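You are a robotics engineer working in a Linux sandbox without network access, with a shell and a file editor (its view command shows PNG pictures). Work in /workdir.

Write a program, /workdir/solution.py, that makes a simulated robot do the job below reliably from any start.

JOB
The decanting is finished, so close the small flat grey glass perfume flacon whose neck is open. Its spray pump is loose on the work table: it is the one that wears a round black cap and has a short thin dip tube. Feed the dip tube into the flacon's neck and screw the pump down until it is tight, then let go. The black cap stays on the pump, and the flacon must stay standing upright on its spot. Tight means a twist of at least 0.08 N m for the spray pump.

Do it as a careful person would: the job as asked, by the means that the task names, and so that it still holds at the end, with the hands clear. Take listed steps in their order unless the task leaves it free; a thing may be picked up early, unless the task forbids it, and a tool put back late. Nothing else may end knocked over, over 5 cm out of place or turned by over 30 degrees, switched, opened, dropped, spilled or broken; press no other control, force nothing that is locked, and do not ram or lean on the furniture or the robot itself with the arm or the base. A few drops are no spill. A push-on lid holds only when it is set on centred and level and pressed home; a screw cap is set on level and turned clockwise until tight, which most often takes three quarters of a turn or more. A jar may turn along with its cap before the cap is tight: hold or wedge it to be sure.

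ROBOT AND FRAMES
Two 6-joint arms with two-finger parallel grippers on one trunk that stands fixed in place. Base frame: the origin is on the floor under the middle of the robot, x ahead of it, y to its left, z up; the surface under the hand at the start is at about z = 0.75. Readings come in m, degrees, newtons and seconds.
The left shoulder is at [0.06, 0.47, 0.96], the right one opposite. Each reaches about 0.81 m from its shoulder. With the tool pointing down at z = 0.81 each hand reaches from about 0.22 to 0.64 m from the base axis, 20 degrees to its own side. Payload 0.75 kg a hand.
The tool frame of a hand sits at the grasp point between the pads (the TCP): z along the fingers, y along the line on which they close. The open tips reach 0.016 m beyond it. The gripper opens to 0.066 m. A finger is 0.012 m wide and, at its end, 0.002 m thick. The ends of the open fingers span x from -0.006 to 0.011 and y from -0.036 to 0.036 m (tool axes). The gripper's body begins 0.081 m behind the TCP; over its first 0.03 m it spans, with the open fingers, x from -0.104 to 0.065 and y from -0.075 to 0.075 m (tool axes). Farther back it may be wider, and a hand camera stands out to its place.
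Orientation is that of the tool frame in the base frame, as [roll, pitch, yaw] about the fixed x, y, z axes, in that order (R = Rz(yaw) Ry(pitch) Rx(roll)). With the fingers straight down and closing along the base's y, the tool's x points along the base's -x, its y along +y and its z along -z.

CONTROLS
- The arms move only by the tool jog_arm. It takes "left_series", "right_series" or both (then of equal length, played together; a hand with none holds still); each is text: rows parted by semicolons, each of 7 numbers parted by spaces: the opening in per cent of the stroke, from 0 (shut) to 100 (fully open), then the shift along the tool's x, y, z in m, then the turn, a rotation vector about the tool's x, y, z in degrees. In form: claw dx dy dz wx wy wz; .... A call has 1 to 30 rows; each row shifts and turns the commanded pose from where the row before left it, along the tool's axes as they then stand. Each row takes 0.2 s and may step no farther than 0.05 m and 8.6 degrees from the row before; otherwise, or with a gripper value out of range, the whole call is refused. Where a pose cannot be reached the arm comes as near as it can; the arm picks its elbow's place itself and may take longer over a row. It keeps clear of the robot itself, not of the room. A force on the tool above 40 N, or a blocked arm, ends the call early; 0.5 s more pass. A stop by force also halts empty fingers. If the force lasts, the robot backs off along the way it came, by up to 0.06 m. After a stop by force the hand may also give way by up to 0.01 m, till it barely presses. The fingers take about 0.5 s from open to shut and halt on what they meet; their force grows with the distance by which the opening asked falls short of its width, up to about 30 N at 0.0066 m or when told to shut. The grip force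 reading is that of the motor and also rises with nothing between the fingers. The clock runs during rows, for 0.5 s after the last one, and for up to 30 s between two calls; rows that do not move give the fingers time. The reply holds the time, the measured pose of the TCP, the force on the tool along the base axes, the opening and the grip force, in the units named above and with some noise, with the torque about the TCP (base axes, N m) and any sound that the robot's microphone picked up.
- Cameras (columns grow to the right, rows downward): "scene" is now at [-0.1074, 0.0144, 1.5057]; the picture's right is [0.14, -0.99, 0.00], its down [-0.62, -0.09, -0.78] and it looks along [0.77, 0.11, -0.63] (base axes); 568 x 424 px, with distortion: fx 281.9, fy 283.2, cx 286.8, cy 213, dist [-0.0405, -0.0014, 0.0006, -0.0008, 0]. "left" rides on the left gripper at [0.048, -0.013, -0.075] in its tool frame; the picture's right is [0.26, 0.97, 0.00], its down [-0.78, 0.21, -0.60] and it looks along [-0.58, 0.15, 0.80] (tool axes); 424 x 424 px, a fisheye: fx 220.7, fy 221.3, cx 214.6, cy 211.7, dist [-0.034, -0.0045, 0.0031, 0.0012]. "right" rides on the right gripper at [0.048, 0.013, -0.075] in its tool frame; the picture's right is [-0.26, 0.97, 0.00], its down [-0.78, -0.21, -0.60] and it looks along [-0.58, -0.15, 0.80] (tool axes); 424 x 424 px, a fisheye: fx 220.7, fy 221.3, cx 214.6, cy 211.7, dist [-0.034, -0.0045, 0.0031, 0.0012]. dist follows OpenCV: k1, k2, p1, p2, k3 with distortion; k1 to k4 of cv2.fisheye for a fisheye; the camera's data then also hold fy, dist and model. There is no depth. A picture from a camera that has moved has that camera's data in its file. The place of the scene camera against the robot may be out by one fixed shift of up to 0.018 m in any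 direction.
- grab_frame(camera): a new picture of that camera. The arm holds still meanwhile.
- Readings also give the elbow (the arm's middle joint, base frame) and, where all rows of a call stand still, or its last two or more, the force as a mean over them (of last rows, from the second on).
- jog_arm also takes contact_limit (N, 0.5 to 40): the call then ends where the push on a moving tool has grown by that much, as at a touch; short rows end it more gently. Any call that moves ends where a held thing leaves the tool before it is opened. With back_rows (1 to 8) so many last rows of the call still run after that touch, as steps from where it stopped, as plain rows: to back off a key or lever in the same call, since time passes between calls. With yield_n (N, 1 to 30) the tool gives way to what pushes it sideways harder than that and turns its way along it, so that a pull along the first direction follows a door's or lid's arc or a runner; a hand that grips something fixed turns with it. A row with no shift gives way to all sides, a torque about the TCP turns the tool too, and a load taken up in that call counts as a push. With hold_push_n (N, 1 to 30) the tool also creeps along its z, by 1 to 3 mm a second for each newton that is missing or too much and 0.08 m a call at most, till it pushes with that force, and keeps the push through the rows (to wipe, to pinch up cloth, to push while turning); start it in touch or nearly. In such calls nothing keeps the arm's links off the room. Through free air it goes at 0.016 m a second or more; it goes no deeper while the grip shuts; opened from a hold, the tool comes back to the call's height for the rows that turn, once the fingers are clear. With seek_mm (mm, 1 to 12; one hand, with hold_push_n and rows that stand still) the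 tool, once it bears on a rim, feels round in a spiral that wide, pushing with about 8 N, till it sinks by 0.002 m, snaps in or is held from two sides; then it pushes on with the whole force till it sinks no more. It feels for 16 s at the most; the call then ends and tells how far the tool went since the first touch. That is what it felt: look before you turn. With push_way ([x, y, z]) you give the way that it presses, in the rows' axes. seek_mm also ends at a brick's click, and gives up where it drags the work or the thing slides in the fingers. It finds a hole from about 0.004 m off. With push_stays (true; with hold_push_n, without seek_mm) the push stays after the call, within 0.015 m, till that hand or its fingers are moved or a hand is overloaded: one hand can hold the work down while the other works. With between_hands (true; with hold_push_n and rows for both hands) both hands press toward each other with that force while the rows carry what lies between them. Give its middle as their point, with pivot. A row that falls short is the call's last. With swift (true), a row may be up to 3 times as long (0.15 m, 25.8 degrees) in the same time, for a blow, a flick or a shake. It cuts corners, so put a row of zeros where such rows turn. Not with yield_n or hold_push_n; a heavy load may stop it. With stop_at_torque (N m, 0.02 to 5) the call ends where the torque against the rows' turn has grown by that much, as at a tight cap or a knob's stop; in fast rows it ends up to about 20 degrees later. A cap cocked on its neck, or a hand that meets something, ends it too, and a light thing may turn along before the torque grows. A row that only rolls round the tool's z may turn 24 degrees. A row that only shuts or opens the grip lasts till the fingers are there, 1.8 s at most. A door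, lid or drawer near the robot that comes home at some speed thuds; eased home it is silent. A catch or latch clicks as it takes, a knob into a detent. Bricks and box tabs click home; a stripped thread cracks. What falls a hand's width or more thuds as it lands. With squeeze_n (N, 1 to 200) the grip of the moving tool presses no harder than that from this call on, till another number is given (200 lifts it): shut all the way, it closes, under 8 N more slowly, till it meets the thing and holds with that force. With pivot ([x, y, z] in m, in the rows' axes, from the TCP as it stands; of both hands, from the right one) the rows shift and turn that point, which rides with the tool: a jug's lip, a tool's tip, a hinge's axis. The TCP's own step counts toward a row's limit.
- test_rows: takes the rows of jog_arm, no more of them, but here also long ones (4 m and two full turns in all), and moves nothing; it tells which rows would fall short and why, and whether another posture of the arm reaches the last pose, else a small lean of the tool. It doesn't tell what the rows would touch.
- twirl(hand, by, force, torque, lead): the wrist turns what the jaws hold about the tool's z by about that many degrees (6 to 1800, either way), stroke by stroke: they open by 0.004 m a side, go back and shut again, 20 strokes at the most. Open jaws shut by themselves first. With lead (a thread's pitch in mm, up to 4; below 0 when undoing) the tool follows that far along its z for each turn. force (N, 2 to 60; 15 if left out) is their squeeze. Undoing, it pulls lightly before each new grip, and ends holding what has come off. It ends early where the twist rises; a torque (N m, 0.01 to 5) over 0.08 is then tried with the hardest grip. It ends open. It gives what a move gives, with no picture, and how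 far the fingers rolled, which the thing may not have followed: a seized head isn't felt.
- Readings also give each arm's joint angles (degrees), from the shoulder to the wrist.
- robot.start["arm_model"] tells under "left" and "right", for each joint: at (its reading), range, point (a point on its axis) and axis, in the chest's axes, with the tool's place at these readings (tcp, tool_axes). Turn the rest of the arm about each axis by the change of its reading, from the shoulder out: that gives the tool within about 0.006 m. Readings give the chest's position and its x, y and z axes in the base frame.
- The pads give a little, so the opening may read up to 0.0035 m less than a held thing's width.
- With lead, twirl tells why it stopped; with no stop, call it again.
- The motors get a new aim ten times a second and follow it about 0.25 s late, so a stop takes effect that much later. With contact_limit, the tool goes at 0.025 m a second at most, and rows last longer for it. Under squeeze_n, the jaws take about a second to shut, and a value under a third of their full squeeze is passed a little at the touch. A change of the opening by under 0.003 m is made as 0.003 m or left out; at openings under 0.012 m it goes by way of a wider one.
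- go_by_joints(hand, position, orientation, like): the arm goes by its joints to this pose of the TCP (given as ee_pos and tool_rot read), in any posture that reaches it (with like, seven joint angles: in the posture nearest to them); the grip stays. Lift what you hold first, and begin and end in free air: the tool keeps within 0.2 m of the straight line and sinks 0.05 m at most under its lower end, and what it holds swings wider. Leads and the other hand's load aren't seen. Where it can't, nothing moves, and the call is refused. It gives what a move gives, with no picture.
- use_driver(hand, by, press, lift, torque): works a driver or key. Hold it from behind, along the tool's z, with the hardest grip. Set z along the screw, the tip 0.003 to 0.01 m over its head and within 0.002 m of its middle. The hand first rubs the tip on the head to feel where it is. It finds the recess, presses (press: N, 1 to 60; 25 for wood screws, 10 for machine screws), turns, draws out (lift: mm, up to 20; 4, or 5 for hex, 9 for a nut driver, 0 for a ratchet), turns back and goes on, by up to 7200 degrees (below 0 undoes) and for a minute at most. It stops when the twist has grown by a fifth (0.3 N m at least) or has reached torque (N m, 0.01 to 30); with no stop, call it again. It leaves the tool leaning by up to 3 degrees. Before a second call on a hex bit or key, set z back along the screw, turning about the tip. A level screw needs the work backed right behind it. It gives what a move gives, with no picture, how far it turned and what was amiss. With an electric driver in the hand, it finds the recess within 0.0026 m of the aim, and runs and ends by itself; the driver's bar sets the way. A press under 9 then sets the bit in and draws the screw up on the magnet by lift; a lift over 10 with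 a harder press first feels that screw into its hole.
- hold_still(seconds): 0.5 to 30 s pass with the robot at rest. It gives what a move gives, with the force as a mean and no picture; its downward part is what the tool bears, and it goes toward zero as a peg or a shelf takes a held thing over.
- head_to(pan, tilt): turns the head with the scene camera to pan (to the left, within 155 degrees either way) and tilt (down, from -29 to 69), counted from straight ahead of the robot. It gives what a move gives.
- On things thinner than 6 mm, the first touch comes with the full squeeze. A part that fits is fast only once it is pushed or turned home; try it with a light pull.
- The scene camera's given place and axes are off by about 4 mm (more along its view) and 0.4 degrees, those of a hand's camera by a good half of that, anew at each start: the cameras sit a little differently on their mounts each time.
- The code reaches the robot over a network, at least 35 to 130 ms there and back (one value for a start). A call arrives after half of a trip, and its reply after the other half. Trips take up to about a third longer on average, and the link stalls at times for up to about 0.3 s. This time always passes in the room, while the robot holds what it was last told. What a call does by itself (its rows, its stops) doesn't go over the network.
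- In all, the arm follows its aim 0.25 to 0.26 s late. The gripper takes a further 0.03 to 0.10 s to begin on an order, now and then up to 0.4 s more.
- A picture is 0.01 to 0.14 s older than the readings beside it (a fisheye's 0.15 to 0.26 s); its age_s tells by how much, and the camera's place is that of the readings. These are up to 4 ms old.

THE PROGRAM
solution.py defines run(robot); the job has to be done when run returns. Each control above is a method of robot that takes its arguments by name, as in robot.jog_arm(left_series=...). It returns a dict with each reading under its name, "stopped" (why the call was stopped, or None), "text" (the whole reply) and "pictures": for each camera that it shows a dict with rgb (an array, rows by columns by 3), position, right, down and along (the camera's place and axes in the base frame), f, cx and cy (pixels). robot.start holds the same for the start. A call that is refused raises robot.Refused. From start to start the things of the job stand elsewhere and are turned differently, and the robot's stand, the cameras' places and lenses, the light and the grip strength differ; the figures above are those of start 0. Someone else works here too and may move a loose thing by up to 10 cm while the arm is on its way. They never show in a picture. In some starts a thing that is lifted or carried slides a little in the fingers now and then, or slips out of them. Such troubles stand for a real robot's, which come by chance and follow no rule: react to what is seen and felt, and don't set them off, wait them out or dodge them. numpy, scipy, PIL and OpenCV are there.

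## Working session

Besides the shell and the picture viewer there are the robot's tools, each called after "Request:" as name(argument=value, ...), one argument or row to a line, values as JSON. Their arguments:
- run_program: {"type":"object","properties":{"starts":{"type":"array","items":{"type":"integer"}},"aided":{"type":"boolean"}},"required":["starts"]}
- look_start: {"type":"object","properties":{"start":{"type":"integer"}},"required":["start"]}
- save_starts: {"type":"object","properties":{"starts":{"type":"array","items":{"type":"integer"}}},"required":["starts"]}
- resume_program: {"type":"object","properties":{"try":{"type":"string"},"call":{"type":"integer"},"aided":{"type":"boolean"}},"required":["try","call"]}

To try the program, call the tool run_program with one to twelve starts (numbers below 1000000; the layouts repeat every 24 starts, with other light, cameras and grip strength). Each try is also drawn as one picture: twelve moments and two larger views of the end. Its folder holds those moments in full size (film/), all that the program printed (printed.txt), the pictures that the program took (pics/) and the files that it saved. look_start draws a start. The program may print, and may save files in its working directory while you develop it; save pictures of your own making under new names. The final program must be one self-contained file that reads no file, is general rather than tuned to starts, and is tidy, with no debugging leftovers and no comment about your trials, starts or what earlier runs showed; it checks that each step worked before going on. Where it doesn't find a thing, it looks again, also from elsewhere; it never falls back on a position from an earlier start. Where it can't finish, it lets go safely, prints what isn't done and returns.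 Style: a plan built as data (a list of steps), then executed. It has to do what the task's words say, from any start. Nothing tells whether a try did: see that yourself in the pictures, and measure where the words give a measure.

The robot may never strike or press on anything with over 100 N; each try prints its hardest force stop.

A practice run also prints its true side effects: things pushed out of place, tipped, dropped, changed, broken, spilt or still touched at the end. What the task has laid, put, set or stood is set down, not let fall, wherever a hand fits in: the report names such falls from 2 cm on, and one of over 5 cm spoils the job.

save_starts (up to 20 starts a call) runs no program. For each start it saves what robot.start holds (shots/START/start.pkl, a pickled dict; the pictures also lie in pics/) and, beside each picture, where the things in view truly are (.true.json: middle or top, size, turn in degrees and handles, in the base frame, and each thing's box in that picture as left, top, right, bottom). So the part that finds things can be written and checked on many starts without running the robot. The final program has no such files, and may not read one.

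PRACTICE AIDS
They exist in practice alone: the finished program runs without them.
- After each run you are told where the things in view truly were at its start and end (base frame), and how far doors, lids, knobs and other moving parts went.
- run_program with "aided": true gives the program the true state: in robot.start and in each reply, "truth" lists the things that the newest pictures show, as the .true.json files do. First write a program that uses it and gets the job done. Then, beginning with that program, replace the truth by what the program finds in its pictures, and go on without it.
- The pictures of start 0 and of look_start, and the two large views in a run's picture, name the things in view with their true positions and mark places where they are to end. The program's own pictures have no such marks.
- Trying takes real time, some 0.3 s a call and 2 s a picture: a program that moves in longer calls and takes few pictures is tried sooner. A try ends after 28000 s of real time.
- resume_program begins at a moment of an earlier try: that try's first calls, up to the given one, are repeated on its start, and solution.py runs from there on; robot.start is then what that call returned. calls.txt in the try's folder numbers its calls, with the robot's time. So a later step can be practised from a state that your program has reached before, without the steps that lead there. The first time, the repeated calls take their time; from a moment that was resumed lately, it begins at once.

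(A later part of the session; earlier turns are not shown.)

Request:
run_program(
  starts=[200,201,202,203,204,205],
)

```text
start 200: the program ran to its end; ended at 406 s after 284 calls; force stops 0; side effects: none; picture: runs/070_start200/film.png
truly, at the start (base frame, m): small perfume flacon middle [0.387, -0.036, 0.776], turned -102.0 degrees; test tube middle [0.603, 0.167, 0.832], turned 90.0 degrees; test tube middle [0.602, 0.142, 0.832], turned 90.0 degrees; test tube middle [0.6, 0.117, 0.832], turned 90.0 degrees; test tube middle [0.598, 0.092, 0.832], turned 90.0 degrees; spray pump middle [0.451, 0.03, 0.76], turned -114.0 degrees; test tube middle [0.596, 0.067, 0.832], turned 90.0 degrees; round flacon cap middle [0.474, 0.02, 0.76], turned -114.0 degrees; test tube rack middle [0.613, 0.104, 0.786], turned 86.0 degrees; toner cap middle [0.601, -0.264, 0.918], turned 178.0 degrees; slim glass vial middle [0.63, 0.346, 0.819], turned 88.0 degrees; white wiping cloth middle [0.475, 0.42, 0.754], its own corners [[0.538, 0.363, 0.754], [0.521, 0.492, 0.754], [0.412, 0.477, 0.754], [0.43, 0.348, 0.755]], 100% lying open; slim glass vial middle [0.631, 0.364, 0.819], turned 88.0 degrees; dropper cap middle [0.646, -0.001, 0.806], turned 125.0 degrees; large storage basket middle [0.476, 0.482, 0.83], turned 89.0 degrees; dropper cap middle [0.666, 0.034, 0.804], turned 120.0 degrees
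truly, at the end (base frame, m): small perfume flacon middle [0.392, -0.038, 0.776], turned -106.0 degrees; large storage basket middle [0.476, 0.482, 0.83], turned 89.0 degrees; lettered box lid middle [0.472, -0.504, 0.778], turned 91.0 degrees; white wiping cloth middle [0.475, 0.42, 0.754], its own corners [[0.538, 0.363, 0.754], [0.521, 0.492, 0.754], [0.412, 0.477, 0.754], [0.43, 0.348, 0.755]], 100% lying open; toner cap middle [0.601, -0.264, 0.918], turned 178.0 degrees; flat gift box middle [0.472, -0.504, 0.77], turned 91.0 degrees; toner bottle middle [0.601, -0.264, 0.835], turned 178.0 degrees; round flacon cap middle [0.392, -0.038, 0.809], turned -50.0 degrees; slim glass vial middle [0.63, 0.346, 0.819], turned 88.0 degrees; slim glass vial middle [0.631, 0.364, 0.819], turned 88.0 degrees; slim glass vial middle [0.633, 0.383, 0.819], turned 88.0 degrees; slim glass vial middle [0.637, 0.421, 0.819], turned 88.0 degrees; test tube middle [0.603, 0.167, 0.832], turned 90.0 degrees; sample cap middle [0.633, -0.239, 0.815], turned 90.0 degrees; test tube middle [0.602, 0.142, 0.832], turned 90.0 degrees; flacon cap middle [0.579, -0.179, 0.764], turned 93.0 degrees
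raise the hands
look at the neck
find the flacon
find the pump
take the pump to move it
lay the pump within reach
take the pump to feed it
hold the pump over the neck
aim the tube at the mouth
feed the tube into the neck
sink the pump onto the neck
leave the pump on the neck
bring the fingers round the cap
start the pump on its thread
screw the pump down
tighten the pump
  the pressed-down flacon followed the last twist by 24 degrees
turn the flacon to face as it did
let go
look at the closed flacon
done: the pump is tight on the flacon

start 201: the program ran to its end; ended at 406 s after 301 calls; force stops 0; side effects: none; picture: runs/070_start201/film.png
truly, at the start (base frame, m): small perfume flacon middle [0.336, -0.07, 0.776], turned -104.0 degrees; toner cap middle [0.601, -0.264, 0.918], turned 178.0 degrees; spray pump middle [0.451, 0.031, 0.76], turned -114.0 degrees; toner bottle middle [0.601, -0.264, 0.835], turned 178.0 degrees; round flacon cap middle [0.474, 0.02, 0.76], turned -114.0 degrees; flacon cap middle [0.579, -0.179, 0.764], turned 93.0 degrees; test tube middle [0.598, 0.092, 0.832], turned 90.0 degrees; test tube middle [0.596, 0.067, 0.832], turned 90.0 degrees; sample cap middle [0.633, -0.239, 0.815], turned 90.0 degrees; test tube middle [0.6, 0.117, 0.832], turned 90.0 degrees; test tube middle [0.602, 0.142, 0.832], turned 90.0 degrees; flacon cap middle [0.583, -0.071, 0.764], turned 84.0 degrees; test tube middle [0.603, 0.167, 0.832], turned 90.0 degrees; white-capped sample tube middle [0.633, -0.239, 0.781], turned 90.0 degrees; green perfume flacon middle [0.631, -0.176, 0.764], turned 93.0 degrees; square sample cap middle [0.632, 0.165, 0.838], turned 98.0 degrees
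truly, at the end (base frame, m): small perfume flacon middle [0.336, -0.068, 0.776], turned -107.0 degrees; large storage basket middle [0.476, 0.482, 0.83], turned 89.0 degrees; lettered box lid middle [0.472, -0.504, 0.778], turned 91.0 degrees; toner cap middle [0.601, -0.264, 0.918], turned 178.0 degrees; flat gift box middle [0.472, -0.504, 0.77], turned 91.0 degrees; round flacon cap middle [0.336, -0.068, 0.809], turned -38.0 degrees; toner bottle middle [0.601, -0.264, 0.835], turned 178.0 degrees; slim glass vial middle [0.631, 0.365, 0.819], turned 88.0 degrees; slim glass vial middle [0.63, 0.346, 0.819], turned 88.0 degrees; test tube middle [0.603, 0.167, 0.832], turned 90.0 degrees; test tube middle [0.602, 0.142, 0.832], turned 90.0 degrees; flacon cap middle [0.579, -0.179, 0.764], turned 93.0 degrees
raise the hands
look at the neck
find the flacon
find the pump
take the pump to move it
lay the pump within reach
take the pump to feed it
hold the pump over the neck
aim the tube at the mouth
feed the tube into the neck
sink the pump onto the neck
leave the pump on the neck
bring the fingers round the cap
start the pump on its thread
screw the pump down
tighten the pump
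  the pressed-down flacon followed the last twist by 19 degrees
turn the flacon to face as it did
let go
look at the closed flacon
done: the pump is tight on the flacon

start 202: the program ran to its end; ended at 371 s after 275 calls; force stops 0; side effects: none; picture: runs/070_start202/film.png
truly, at the start (base frame, m): small perfume flacon middle [0.441, -0.063, 0.776], turned -121.0 degrees; test tube middle [0.6, 0.117, 0.832], turned 90.0 degrees; test tube middle [0.602, 0.142, 0.832], turned 90.0 degrees; spray pump middle [0.451, 0.03, 0.76], turned -114.0 degrees; test tube middle [0.598, 0.092, 0.832], turned 90.0 degrees; test tube middle [0.603, 0.167, 0.832], turned 90.0 degrees; test tube middle [0.596, 0.067, 0.832], turned 90.0 degrees; round flacon cap middle [0.474, 0.02, 0.76], turned -114.0 degrees; test tube rack middle [0.613, 0.104, 0.786], turned 86.0 degrees; toner cap middle [0.601, -0.264, 0.918], turned 178.0 degrees; dropper cap middle [0.646, -0.001, 0.806], turned 125.0 degrees; dropper cap middle [0.666, 0.034, 0.804], turned 120.0 degrees; dropper bottle middle [0.646, -0.001, 0.785], turned 125.0 degrees; flacon cap middle [0.583, -0.071, 0.764], turned 84.0 degrees; dropper bottle middle [0.666, 0.034, 0.783], turned 120.0 degrees; slim glass vial middle [0.63, 0.346, 0.819], turned 88.0 degrees
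truly, at the end (base frame, m): small perfume flacon middle [0.436, -0.068, 0.776], turned -118.0 degrees; large storage basket middle [0.476, 0.482, 0.83], turned 89.0 degrees; lettered box lid middle [0.472, -0.504, 0.778], turned 91.0 degrees; toner cap middle [0.601, -0.264, 0.918], turned 178.0 degrees; flat gift box middle [0.472, -0.504, 0.77], turned 91.0 degrees; toner bottle middle [0.601, -0.264, 0.835], turned 178.0 degrees; round flacon cap middle [0.436, -0.068, 0.809], turned -110.0 degrees; slim glass vial middle [0.63, 0.346, 0.819], turned 88.0 degrees; slim glass vial middle [0.631, 0.364, 0.819], turned 88.0 degrees; test tube middle [0.603, 0.167, 0.832], turned 90.0 degrees; test tube middle [0.602, 0.142, 0.832], turned 90.0 degrees; flacon cap middle [0.579, -0.179, 0.764], turned 93.0 degrees; square sample cap middle [0.632, 0.165, 0.838], turned 98.0 degrees; test tube middle [0.6, 0.117, 0.832], turned 90.0 degrees
truly, parts that move: silver button slides from 0 (shut) to 3 (open) mm: -0 at the start, -0 to -0 on the way, -0 at the end
raise the hands
look at the neck
find the flacon
find the pump
take the pump to move it
lay the pump within reach
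take the pump to feed it
hold the pump over the neck
aim the tube at the mouth
feed the tube into the neck
sink the pump onto the neck
leave the pump on the neck
bring the fingers round the cap
start the pump on its thread
screw the pump down
tighten the pump
  the pressed-down flacon followed the last twist by 23 degrees
turn the flacon to face as it did
let go
look at the closed flacon
done: the pump is tight on the flacon

start 203: the program ran to its end; ended at 404 s after 304 calls; force stops 0; side effects: none; picture: runs/070_start203/film.png
truly, at the start (base frame, m): small perfume flacon middle [0.309, -0.068, 0.776], turned -147.0 degrees; toner cap middle [0.601, -0.314, 0.918], turned 178.0 degrees; toner bottle middle [0.601, -0.314, 0.835], turned 178.0 degrees; sample cap middle [0.633, -0.289, 0.815], turned 90.0 degrees; flacon cap middle [0.579, -0.229, 0.764], turned 93.0 degrees; white-capped sample tube middle [0.633, -0.289, 0.781], turned 90.0 degrees; green perfume flacon middle [0.631, -0.226, 0.764], turned 93.0 degrees; lettered box lid middle [0.472, -0.554, 0.778], turned 91.0 degrees; spray pump middle [0.451, -0.02, 0.76], turned -114.0 degrees; flat gift box middle [0.472, -0.554, 0.77], turned 91.0 degrees; test tube middle [0.603, 0.117, 0.832], turned 90.0 degrees; flacon cap middle [0.583, -0.121, 0.764], turned 84.0 degrees; test tube middle [0.602, 0.092, 0.832], turned 90.0 degrees; test tube middle [0.6, 0.067, 0.832], turned 90.0 degrees; round flacon cap middle [0.474, -0.03, 0.76], turned -114.0 degrees; test tube middle [0.598, 0.042, 0.832], turned 90.0 degrees
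truly, at the end (base frame, m): small perfume flacon middle [0.311, -0.069, 0.776], turned -152.0 degrees; large storage basket middle [0.476, 0.432, 0.83], turned 89.0 degrees; sample cap middle [0.515, 0.475, 0.818], turned 90.0 degrees; white wiping cloth middle [0.475, 0.37, 0.754], its own corners [[0.538, 0.313, 0.754], [0.521, 0.442, 0.754], [0.412, 0.427, 0.754], [0.43, 0.298, 0.755]], 100% lying open; toner cap middle [0.601, -0.314, 0.918], turned 178.0 degrees; round flacon cap middle [0.311, -0.069, 0.809], turned 180.0 degrees; lettered box lid middle [0.472, -0.554, 0.778], turned 91.0 degrees; toner bottle middle [0.601, -0.314, 0.835], turned 178.0 degrees; flat gift box middle [0.472, -0.554, 0.77], turned 91.0 degrees; slim glass vial middle [0.631, 0.314, 0.819], turned 88.0 degrees; slim glass vial middle [0.63, 0.296, 0.819], turned 88.0 degrees; sample cap middle [0.633, -0.289, 0.815], turned 90.0 degrees; flacon cap middle [0.579, -0.229, 0.764], turned 93.0 degrees; sample cap middle [0.642, -0.311, 0.814], turned 90.0 degrees; white-capped sample tube middle [0.633, -0.289, 0.781], turned 90.0 degrees; yellow-capped sample tube middle [0.642, -0.311, 0.781], turned 90.0 degrees
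raise the hands
look at the neck
find the flacon
find the pump
take the pump to move it
lay the pump within reach
take the pump to feed it
hold the pump over the neck
aim the tube at the mouth
feed the tube into the neck
sink the pump onto the neck
leave the pump on the neck
bring the fingers round the cap
start the pump on its thread
screw the pump down
tighten the pump
  the pressed-down flacon followed the last twist by 21 degrees
turn the flacon to face as it did
let go
look at the closed flacon
done: the pump is tight on the flacon

start 204: the program ran to its end; ended at 390 s after 278 calls; force stops 0; side effects: none; picture: runs/070_start204/film.png
truly, at the start (base frame, m): small perfume flacon middle [0.431, -0.113, 0.776], turned -173.0 degrees; toner cap middle [0.601, -0.264, 0.918], turned 178.0 degrees; toner bottle middle [0.601, -0.264, 0.835], turned 178.0 degrees; round flacon cap middle [0.474, 0.02, 0.76], turned -114.0 degrees; test tube middle [0.598, 0.092, 0.832], turned 90.0 degrees; test tube middle [0.6, 0.117, 0.832], turned 90.0 degrees; test tube middle [0.596, 0.067, 0.832], turned 90.0 degrees; test tube middle [0.602, 0.142, 0.832], turned 90.0 degrees; test tube middle [0.603, 0.167, 0.832], turned 90.0 degrees; sample cap middle [0.633, -0.239, 0.815], turned 90.0 degrees; flacon cap middle [0.579, -0.179, 0.764], turned 93.0 degrees; sample cap middle [0.642, -0.261, 0.814], turned 90.0 degrees; wide sample cap middle [0.658, -0.26, 0.813], turned 90.0 degrees; white-capped sample tube middle [0.633, -0.239, 0.781], turned 90.0 degrees; flacon cap middle [0.583, -0.071, 0.764], turned 84.0 degrees; test tube rack middle [0.613, 0.104, 0.786], turned 86.0 degrees
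truly, at the end (base frame, m): small perfume flacon middle [0.436, -0.115, 0.776], turned -172.0 degrees; large storage basket middle [0.476, 0.482, 0.83], turned 89.0 degrees; lettered box lid middle [0.472, -0.504, 0.778], turned 91.0 degrees; toner cap middle [0.601, -0.264, 0.918], turned 178.0 degrees; flat gift box middle [0.472, -0.504, 0.77], turned 91.0 degrees; round flacon cap middle [0.436, -0.115, 0.809], turned -86.0 degrees; toner bottle middle [0.601, -0.264, 0.835], turned 178.0 degrees; slim glass vial middle [0.63, 0.346, 0.819], turned 88.0 degrees; slim glass vial middle [0.631, 0.365, 0.819], turned 88.0 degrees; test tube middle [0.603, 0.167, 0.832], turned 90.0 degrees; test tube middle [0.602, 0.142, 0.832], turned 90.0 degrees; flacon cap middle [0.579, -0.179, 0.764], turned 93.0 degrees; square sample cap middle [0.632, 0.165, 0.838], turned 98.0 degrees; white-capped sample tube middle [0.633, -0.239, 0.781], turned 90.0 degrees; test tube middle [0.6, 0.117, 0.832], turned 90.0 degrees
truly, parts that move: silver button slides from 0 (shut) to 3 (open) mm: -0 at the start, -0 to -0 on the way, -0 at the end
raise the hands
look at the neck
find the flacon
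find the pump
take the pump to move it
lay the pump within reach
take the pump to feed it
hold the pump over the neck
aim the tube at the mouth
feed the tube into the neck
sink the pump onto the neck
leave the pump on the neck
bring the fingers round the cap
start the pump on its thread
screw the pump down
tighten the pump
  the pressed-down flacon followed the last twist by 27 degrees
turn the flacon to face as it did
let go
look at the closed flacon
done: the pump is tight on the flacon

start 205: the program ran to its end; ended at 442 s after 327 calls; force stops 0; side effects: none; picture: runs/070_start205/film.png
truly, at the start (base frame, m): small perfume flacon middle [0.46, -0.119, 0.776], turned 79.0 degrees; toner cap middle [0.601, -0.264, 0.918], turned 178.0 degrees; toner bottle middle [0.601, -0.264, 0.835], turned 178.0 degrees; spray pump middle [0.451, 0.03, 0.76], turned -114.0 degrees; round flacon cap middle [0.474, 0.02, 0.76], turned -114.0 degrees; sample cap middle [0.633, -0.239, 0.815], turned 90.0 degrees; flacon cap middle [0.579, -0.179, 0.764], turned 93.0 degrees; wide sample cap middle [0.658, -0.26, 0.813], turned 90.0 degrees; test tube middle [0.596, 0.067, 0.832], turned 90.0 degrees; test tube middle [0.598, 0.092, 0.832], turned 90.0 degrees; test tube middle [0.6, 0.117, 0.832], turned 90.0 degrees; test tube middle [0.602, 0.142, 0.832], turned 90.0 degrees; lettered box lid middle [0.472, -0.504, 0.778], turned 91.0 degrees; green perfume flacon middle [0.631, -0.176, 0.764], turned 93.0 degrees; test tube middle [0.603, 0.167, 0.832], turned 90.0 degrees; square sample cap middle [0.631, 0.14, 0.842], turned 86.0 degrees
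truly, at the end (base frame, m): small perfume flacon middle [0.463, -0.119, 0.776], turned 75.0 degrees; large storage basket middle [0.476, 0.482, 0.83], turned 89.0 degrees; lettered box lid middle [0.472, -0.504, 0.778], turned 91.0 degrees; toner cap middle [0.601, -0.264, 0.918], turned 178.0 degrees; flat gift box middle [0.472, -0.504, 0.77], turned 91.0 degrees; round flacon cap middle [0.463, -0.119, 0.809], turned -113.0 degrees; toner bottle middle [0.601, -0.264, 0.835], turned 178.0 degrees; slim glass vial middle [0.63, 0.346, 0.819], turned 88.0 degrees; slim glass vial middle [0.631, 0.364, 0.819], turned 88.0 degrees; test tube middle [0.603, 0.167, 0.832], turned 90.0 degrees; flacon cap middle [0.579, -0.179, 0.764], turned 93.0 degrees; test tube middle [0.602, 0.142, 0.832], turned 90.0 degrees; white-capped sample tube middle [0.633, -0.239, 0.781], turned 90.0 degrees; square sample cap middle [0.632, 0.165, 0.838], turned 98.0 degrees
truly, parts that move: silver button slides from 0 (shut) to 3 (open) mm: -0 at the start, -0 to -0 on the way, -0 at the end
raise the hands
look at the neck
find the flacon
find the pump
take the pump to move it
lay the pump within reach
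take the pump to feed it
hold the pump over the neck
aim the tube at the mouth
feed the tube into the neck
sink the pump onto the neck
leave the pump on the neck
bring the fingers round the cap
start the pump on its thread
screw the pump down
tighten the pump
  the pressed-down flacon followed the last twist by 30 degrees
turn the flacon to face as it did
let go
look at the closed flacon
done: the pump is tight on the flacon
```

View /workdir/runs/070_start203/film.png

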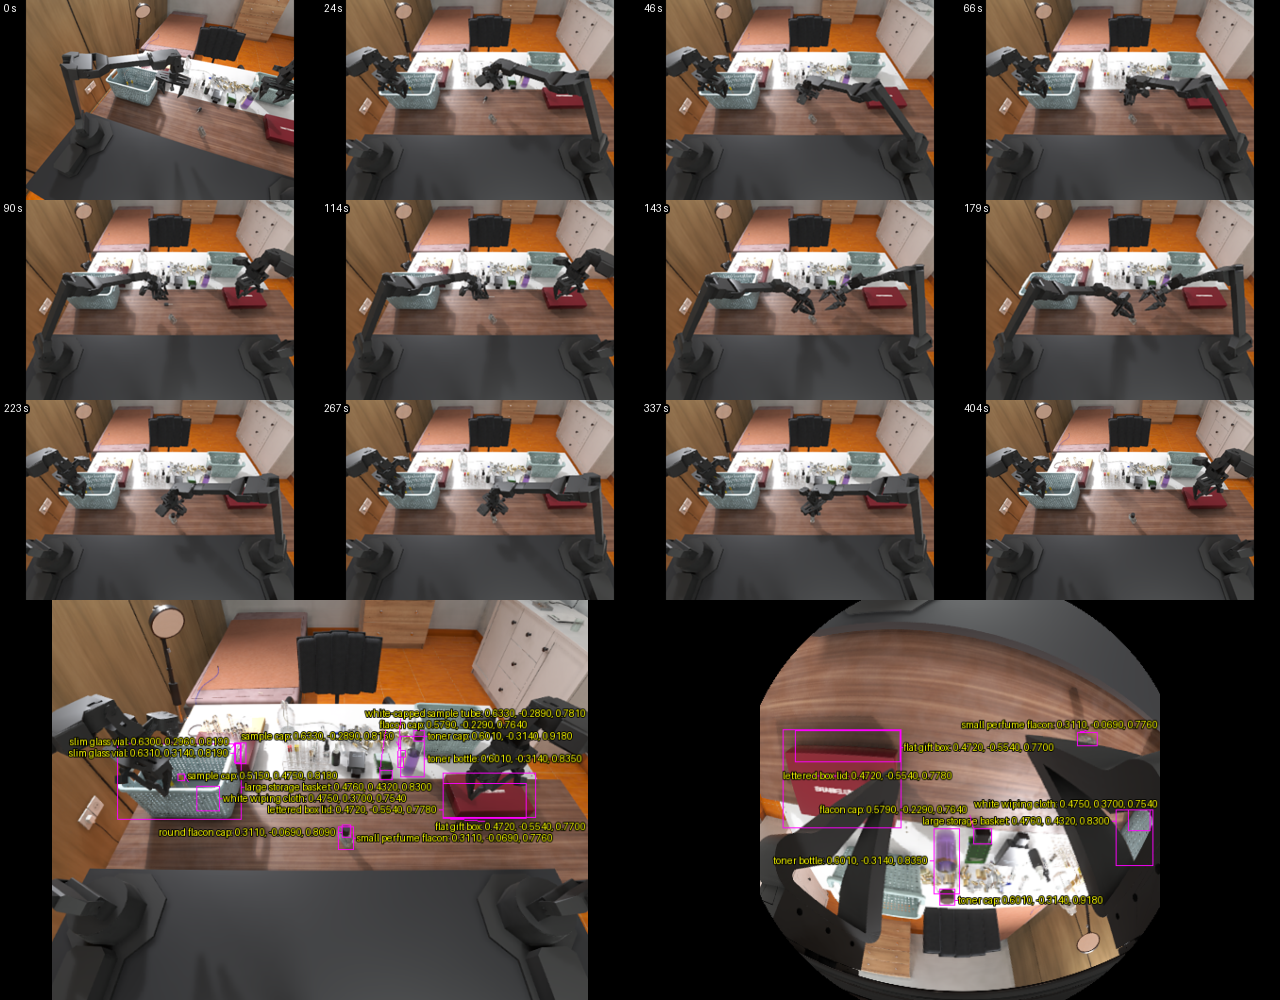

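```bash
cd /workdir; rm -rf src_070; cp -r src src_070; cp solution.py solution_070.py; ls runs/070_start203; cat runs/070_start203/calls.txt | sed -n 225,304p | cut -c1-170
```

```text
calls.txt
film
film.png
pics
printed.txt
solution.py
225 286.2 s jog_arm
226 286.2 s grab_frame
227 287.6 s jog_arm
228 288.6 s jog_arm
229 289.6 s jog_arm
230 290.5 s jog_arm
231 297.1 s jog_arm
232 298.7 s jog_arm
233 299.6 s jog_arm
234 300.8 s jog_arm
235 301.9 s jog_arm
236 307.1 s jog_arm
237 307.2 s grab_frame
238 308.6 s jog_arm
239 309.5 s jog_arm
240 311.0 s jog_arm
241 312.2 s jog_arm
242 313.1 s jog_arm
243 319.7 s jog_arm
244 320.7 s jog_arm
245 321.6 s jog_arm
246 322.8 s jog_arm
247 323.9 s jog_arm
248 328.9 s jog_arm
249 329.0 s grab_frame
250 330.6 s jog_arm
251 331.5 s jog_arm
252 332.6 s jog_arm
253 333.6 s jog_arm
254 335.9 s jog_arm
255 336.9 s jog_arm
256 338.1 s jog_arm
257 339.2 s jog_arm
258 343.2 s jog_arm
259 343.3 s grab_frame
260 345.0 s jog_arm
261 346.0 s jog_arm
262 347.2 s jog_arm
263 348.1 s jog_arm
264 349.3 s jog_arm
265 350.2 s jog_arm
266 351.2 s jog_arm
267 352.4 s jog_arm
268 353.3 s jog_arm
269 355.7 s jog_arm
270 356.7 s jog_arm
271 357.8 s jog_arm
272 359.0 s jog_arm
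273 363.2 s jog_arm
274 363.2 s grab_frame
275 367.4 s jog_arm
276 368.4 s jog_arm
277 369.4 s jog_arm
278 370.6 s jog_arm
279 371.6 s jog_arm
280 374.9 s jog_arm
281 375.9 s jog_arm
282 376.9 s jog_arm
283 378.0 s jog_arm
284 379.2 s jog_arm
285 380.1 s jog_arm
286 381.1 s jog_arm
287 382.3 s jog_arm
288 383.4 s jog_arm
289 384.6 s jog_arm
290 384.6 s grab_frame
291 386.2 s jog_arm
292 387.1 s jog_arm
293 388.1 s jog_arm
294 389.1 s jog_arm
295 390.2 s jog_arm
296 391.2 s jog_arm
297 392.3 s jog_arm
298 393.5 s jog_arm
299 394.9 s jog_arm
300 396.0 s jog_arm
301 397.2 s jog_arm
302 399.8 s jog_arm
303 399.9 s grab_frame
304 404.1 s jog_arm
```

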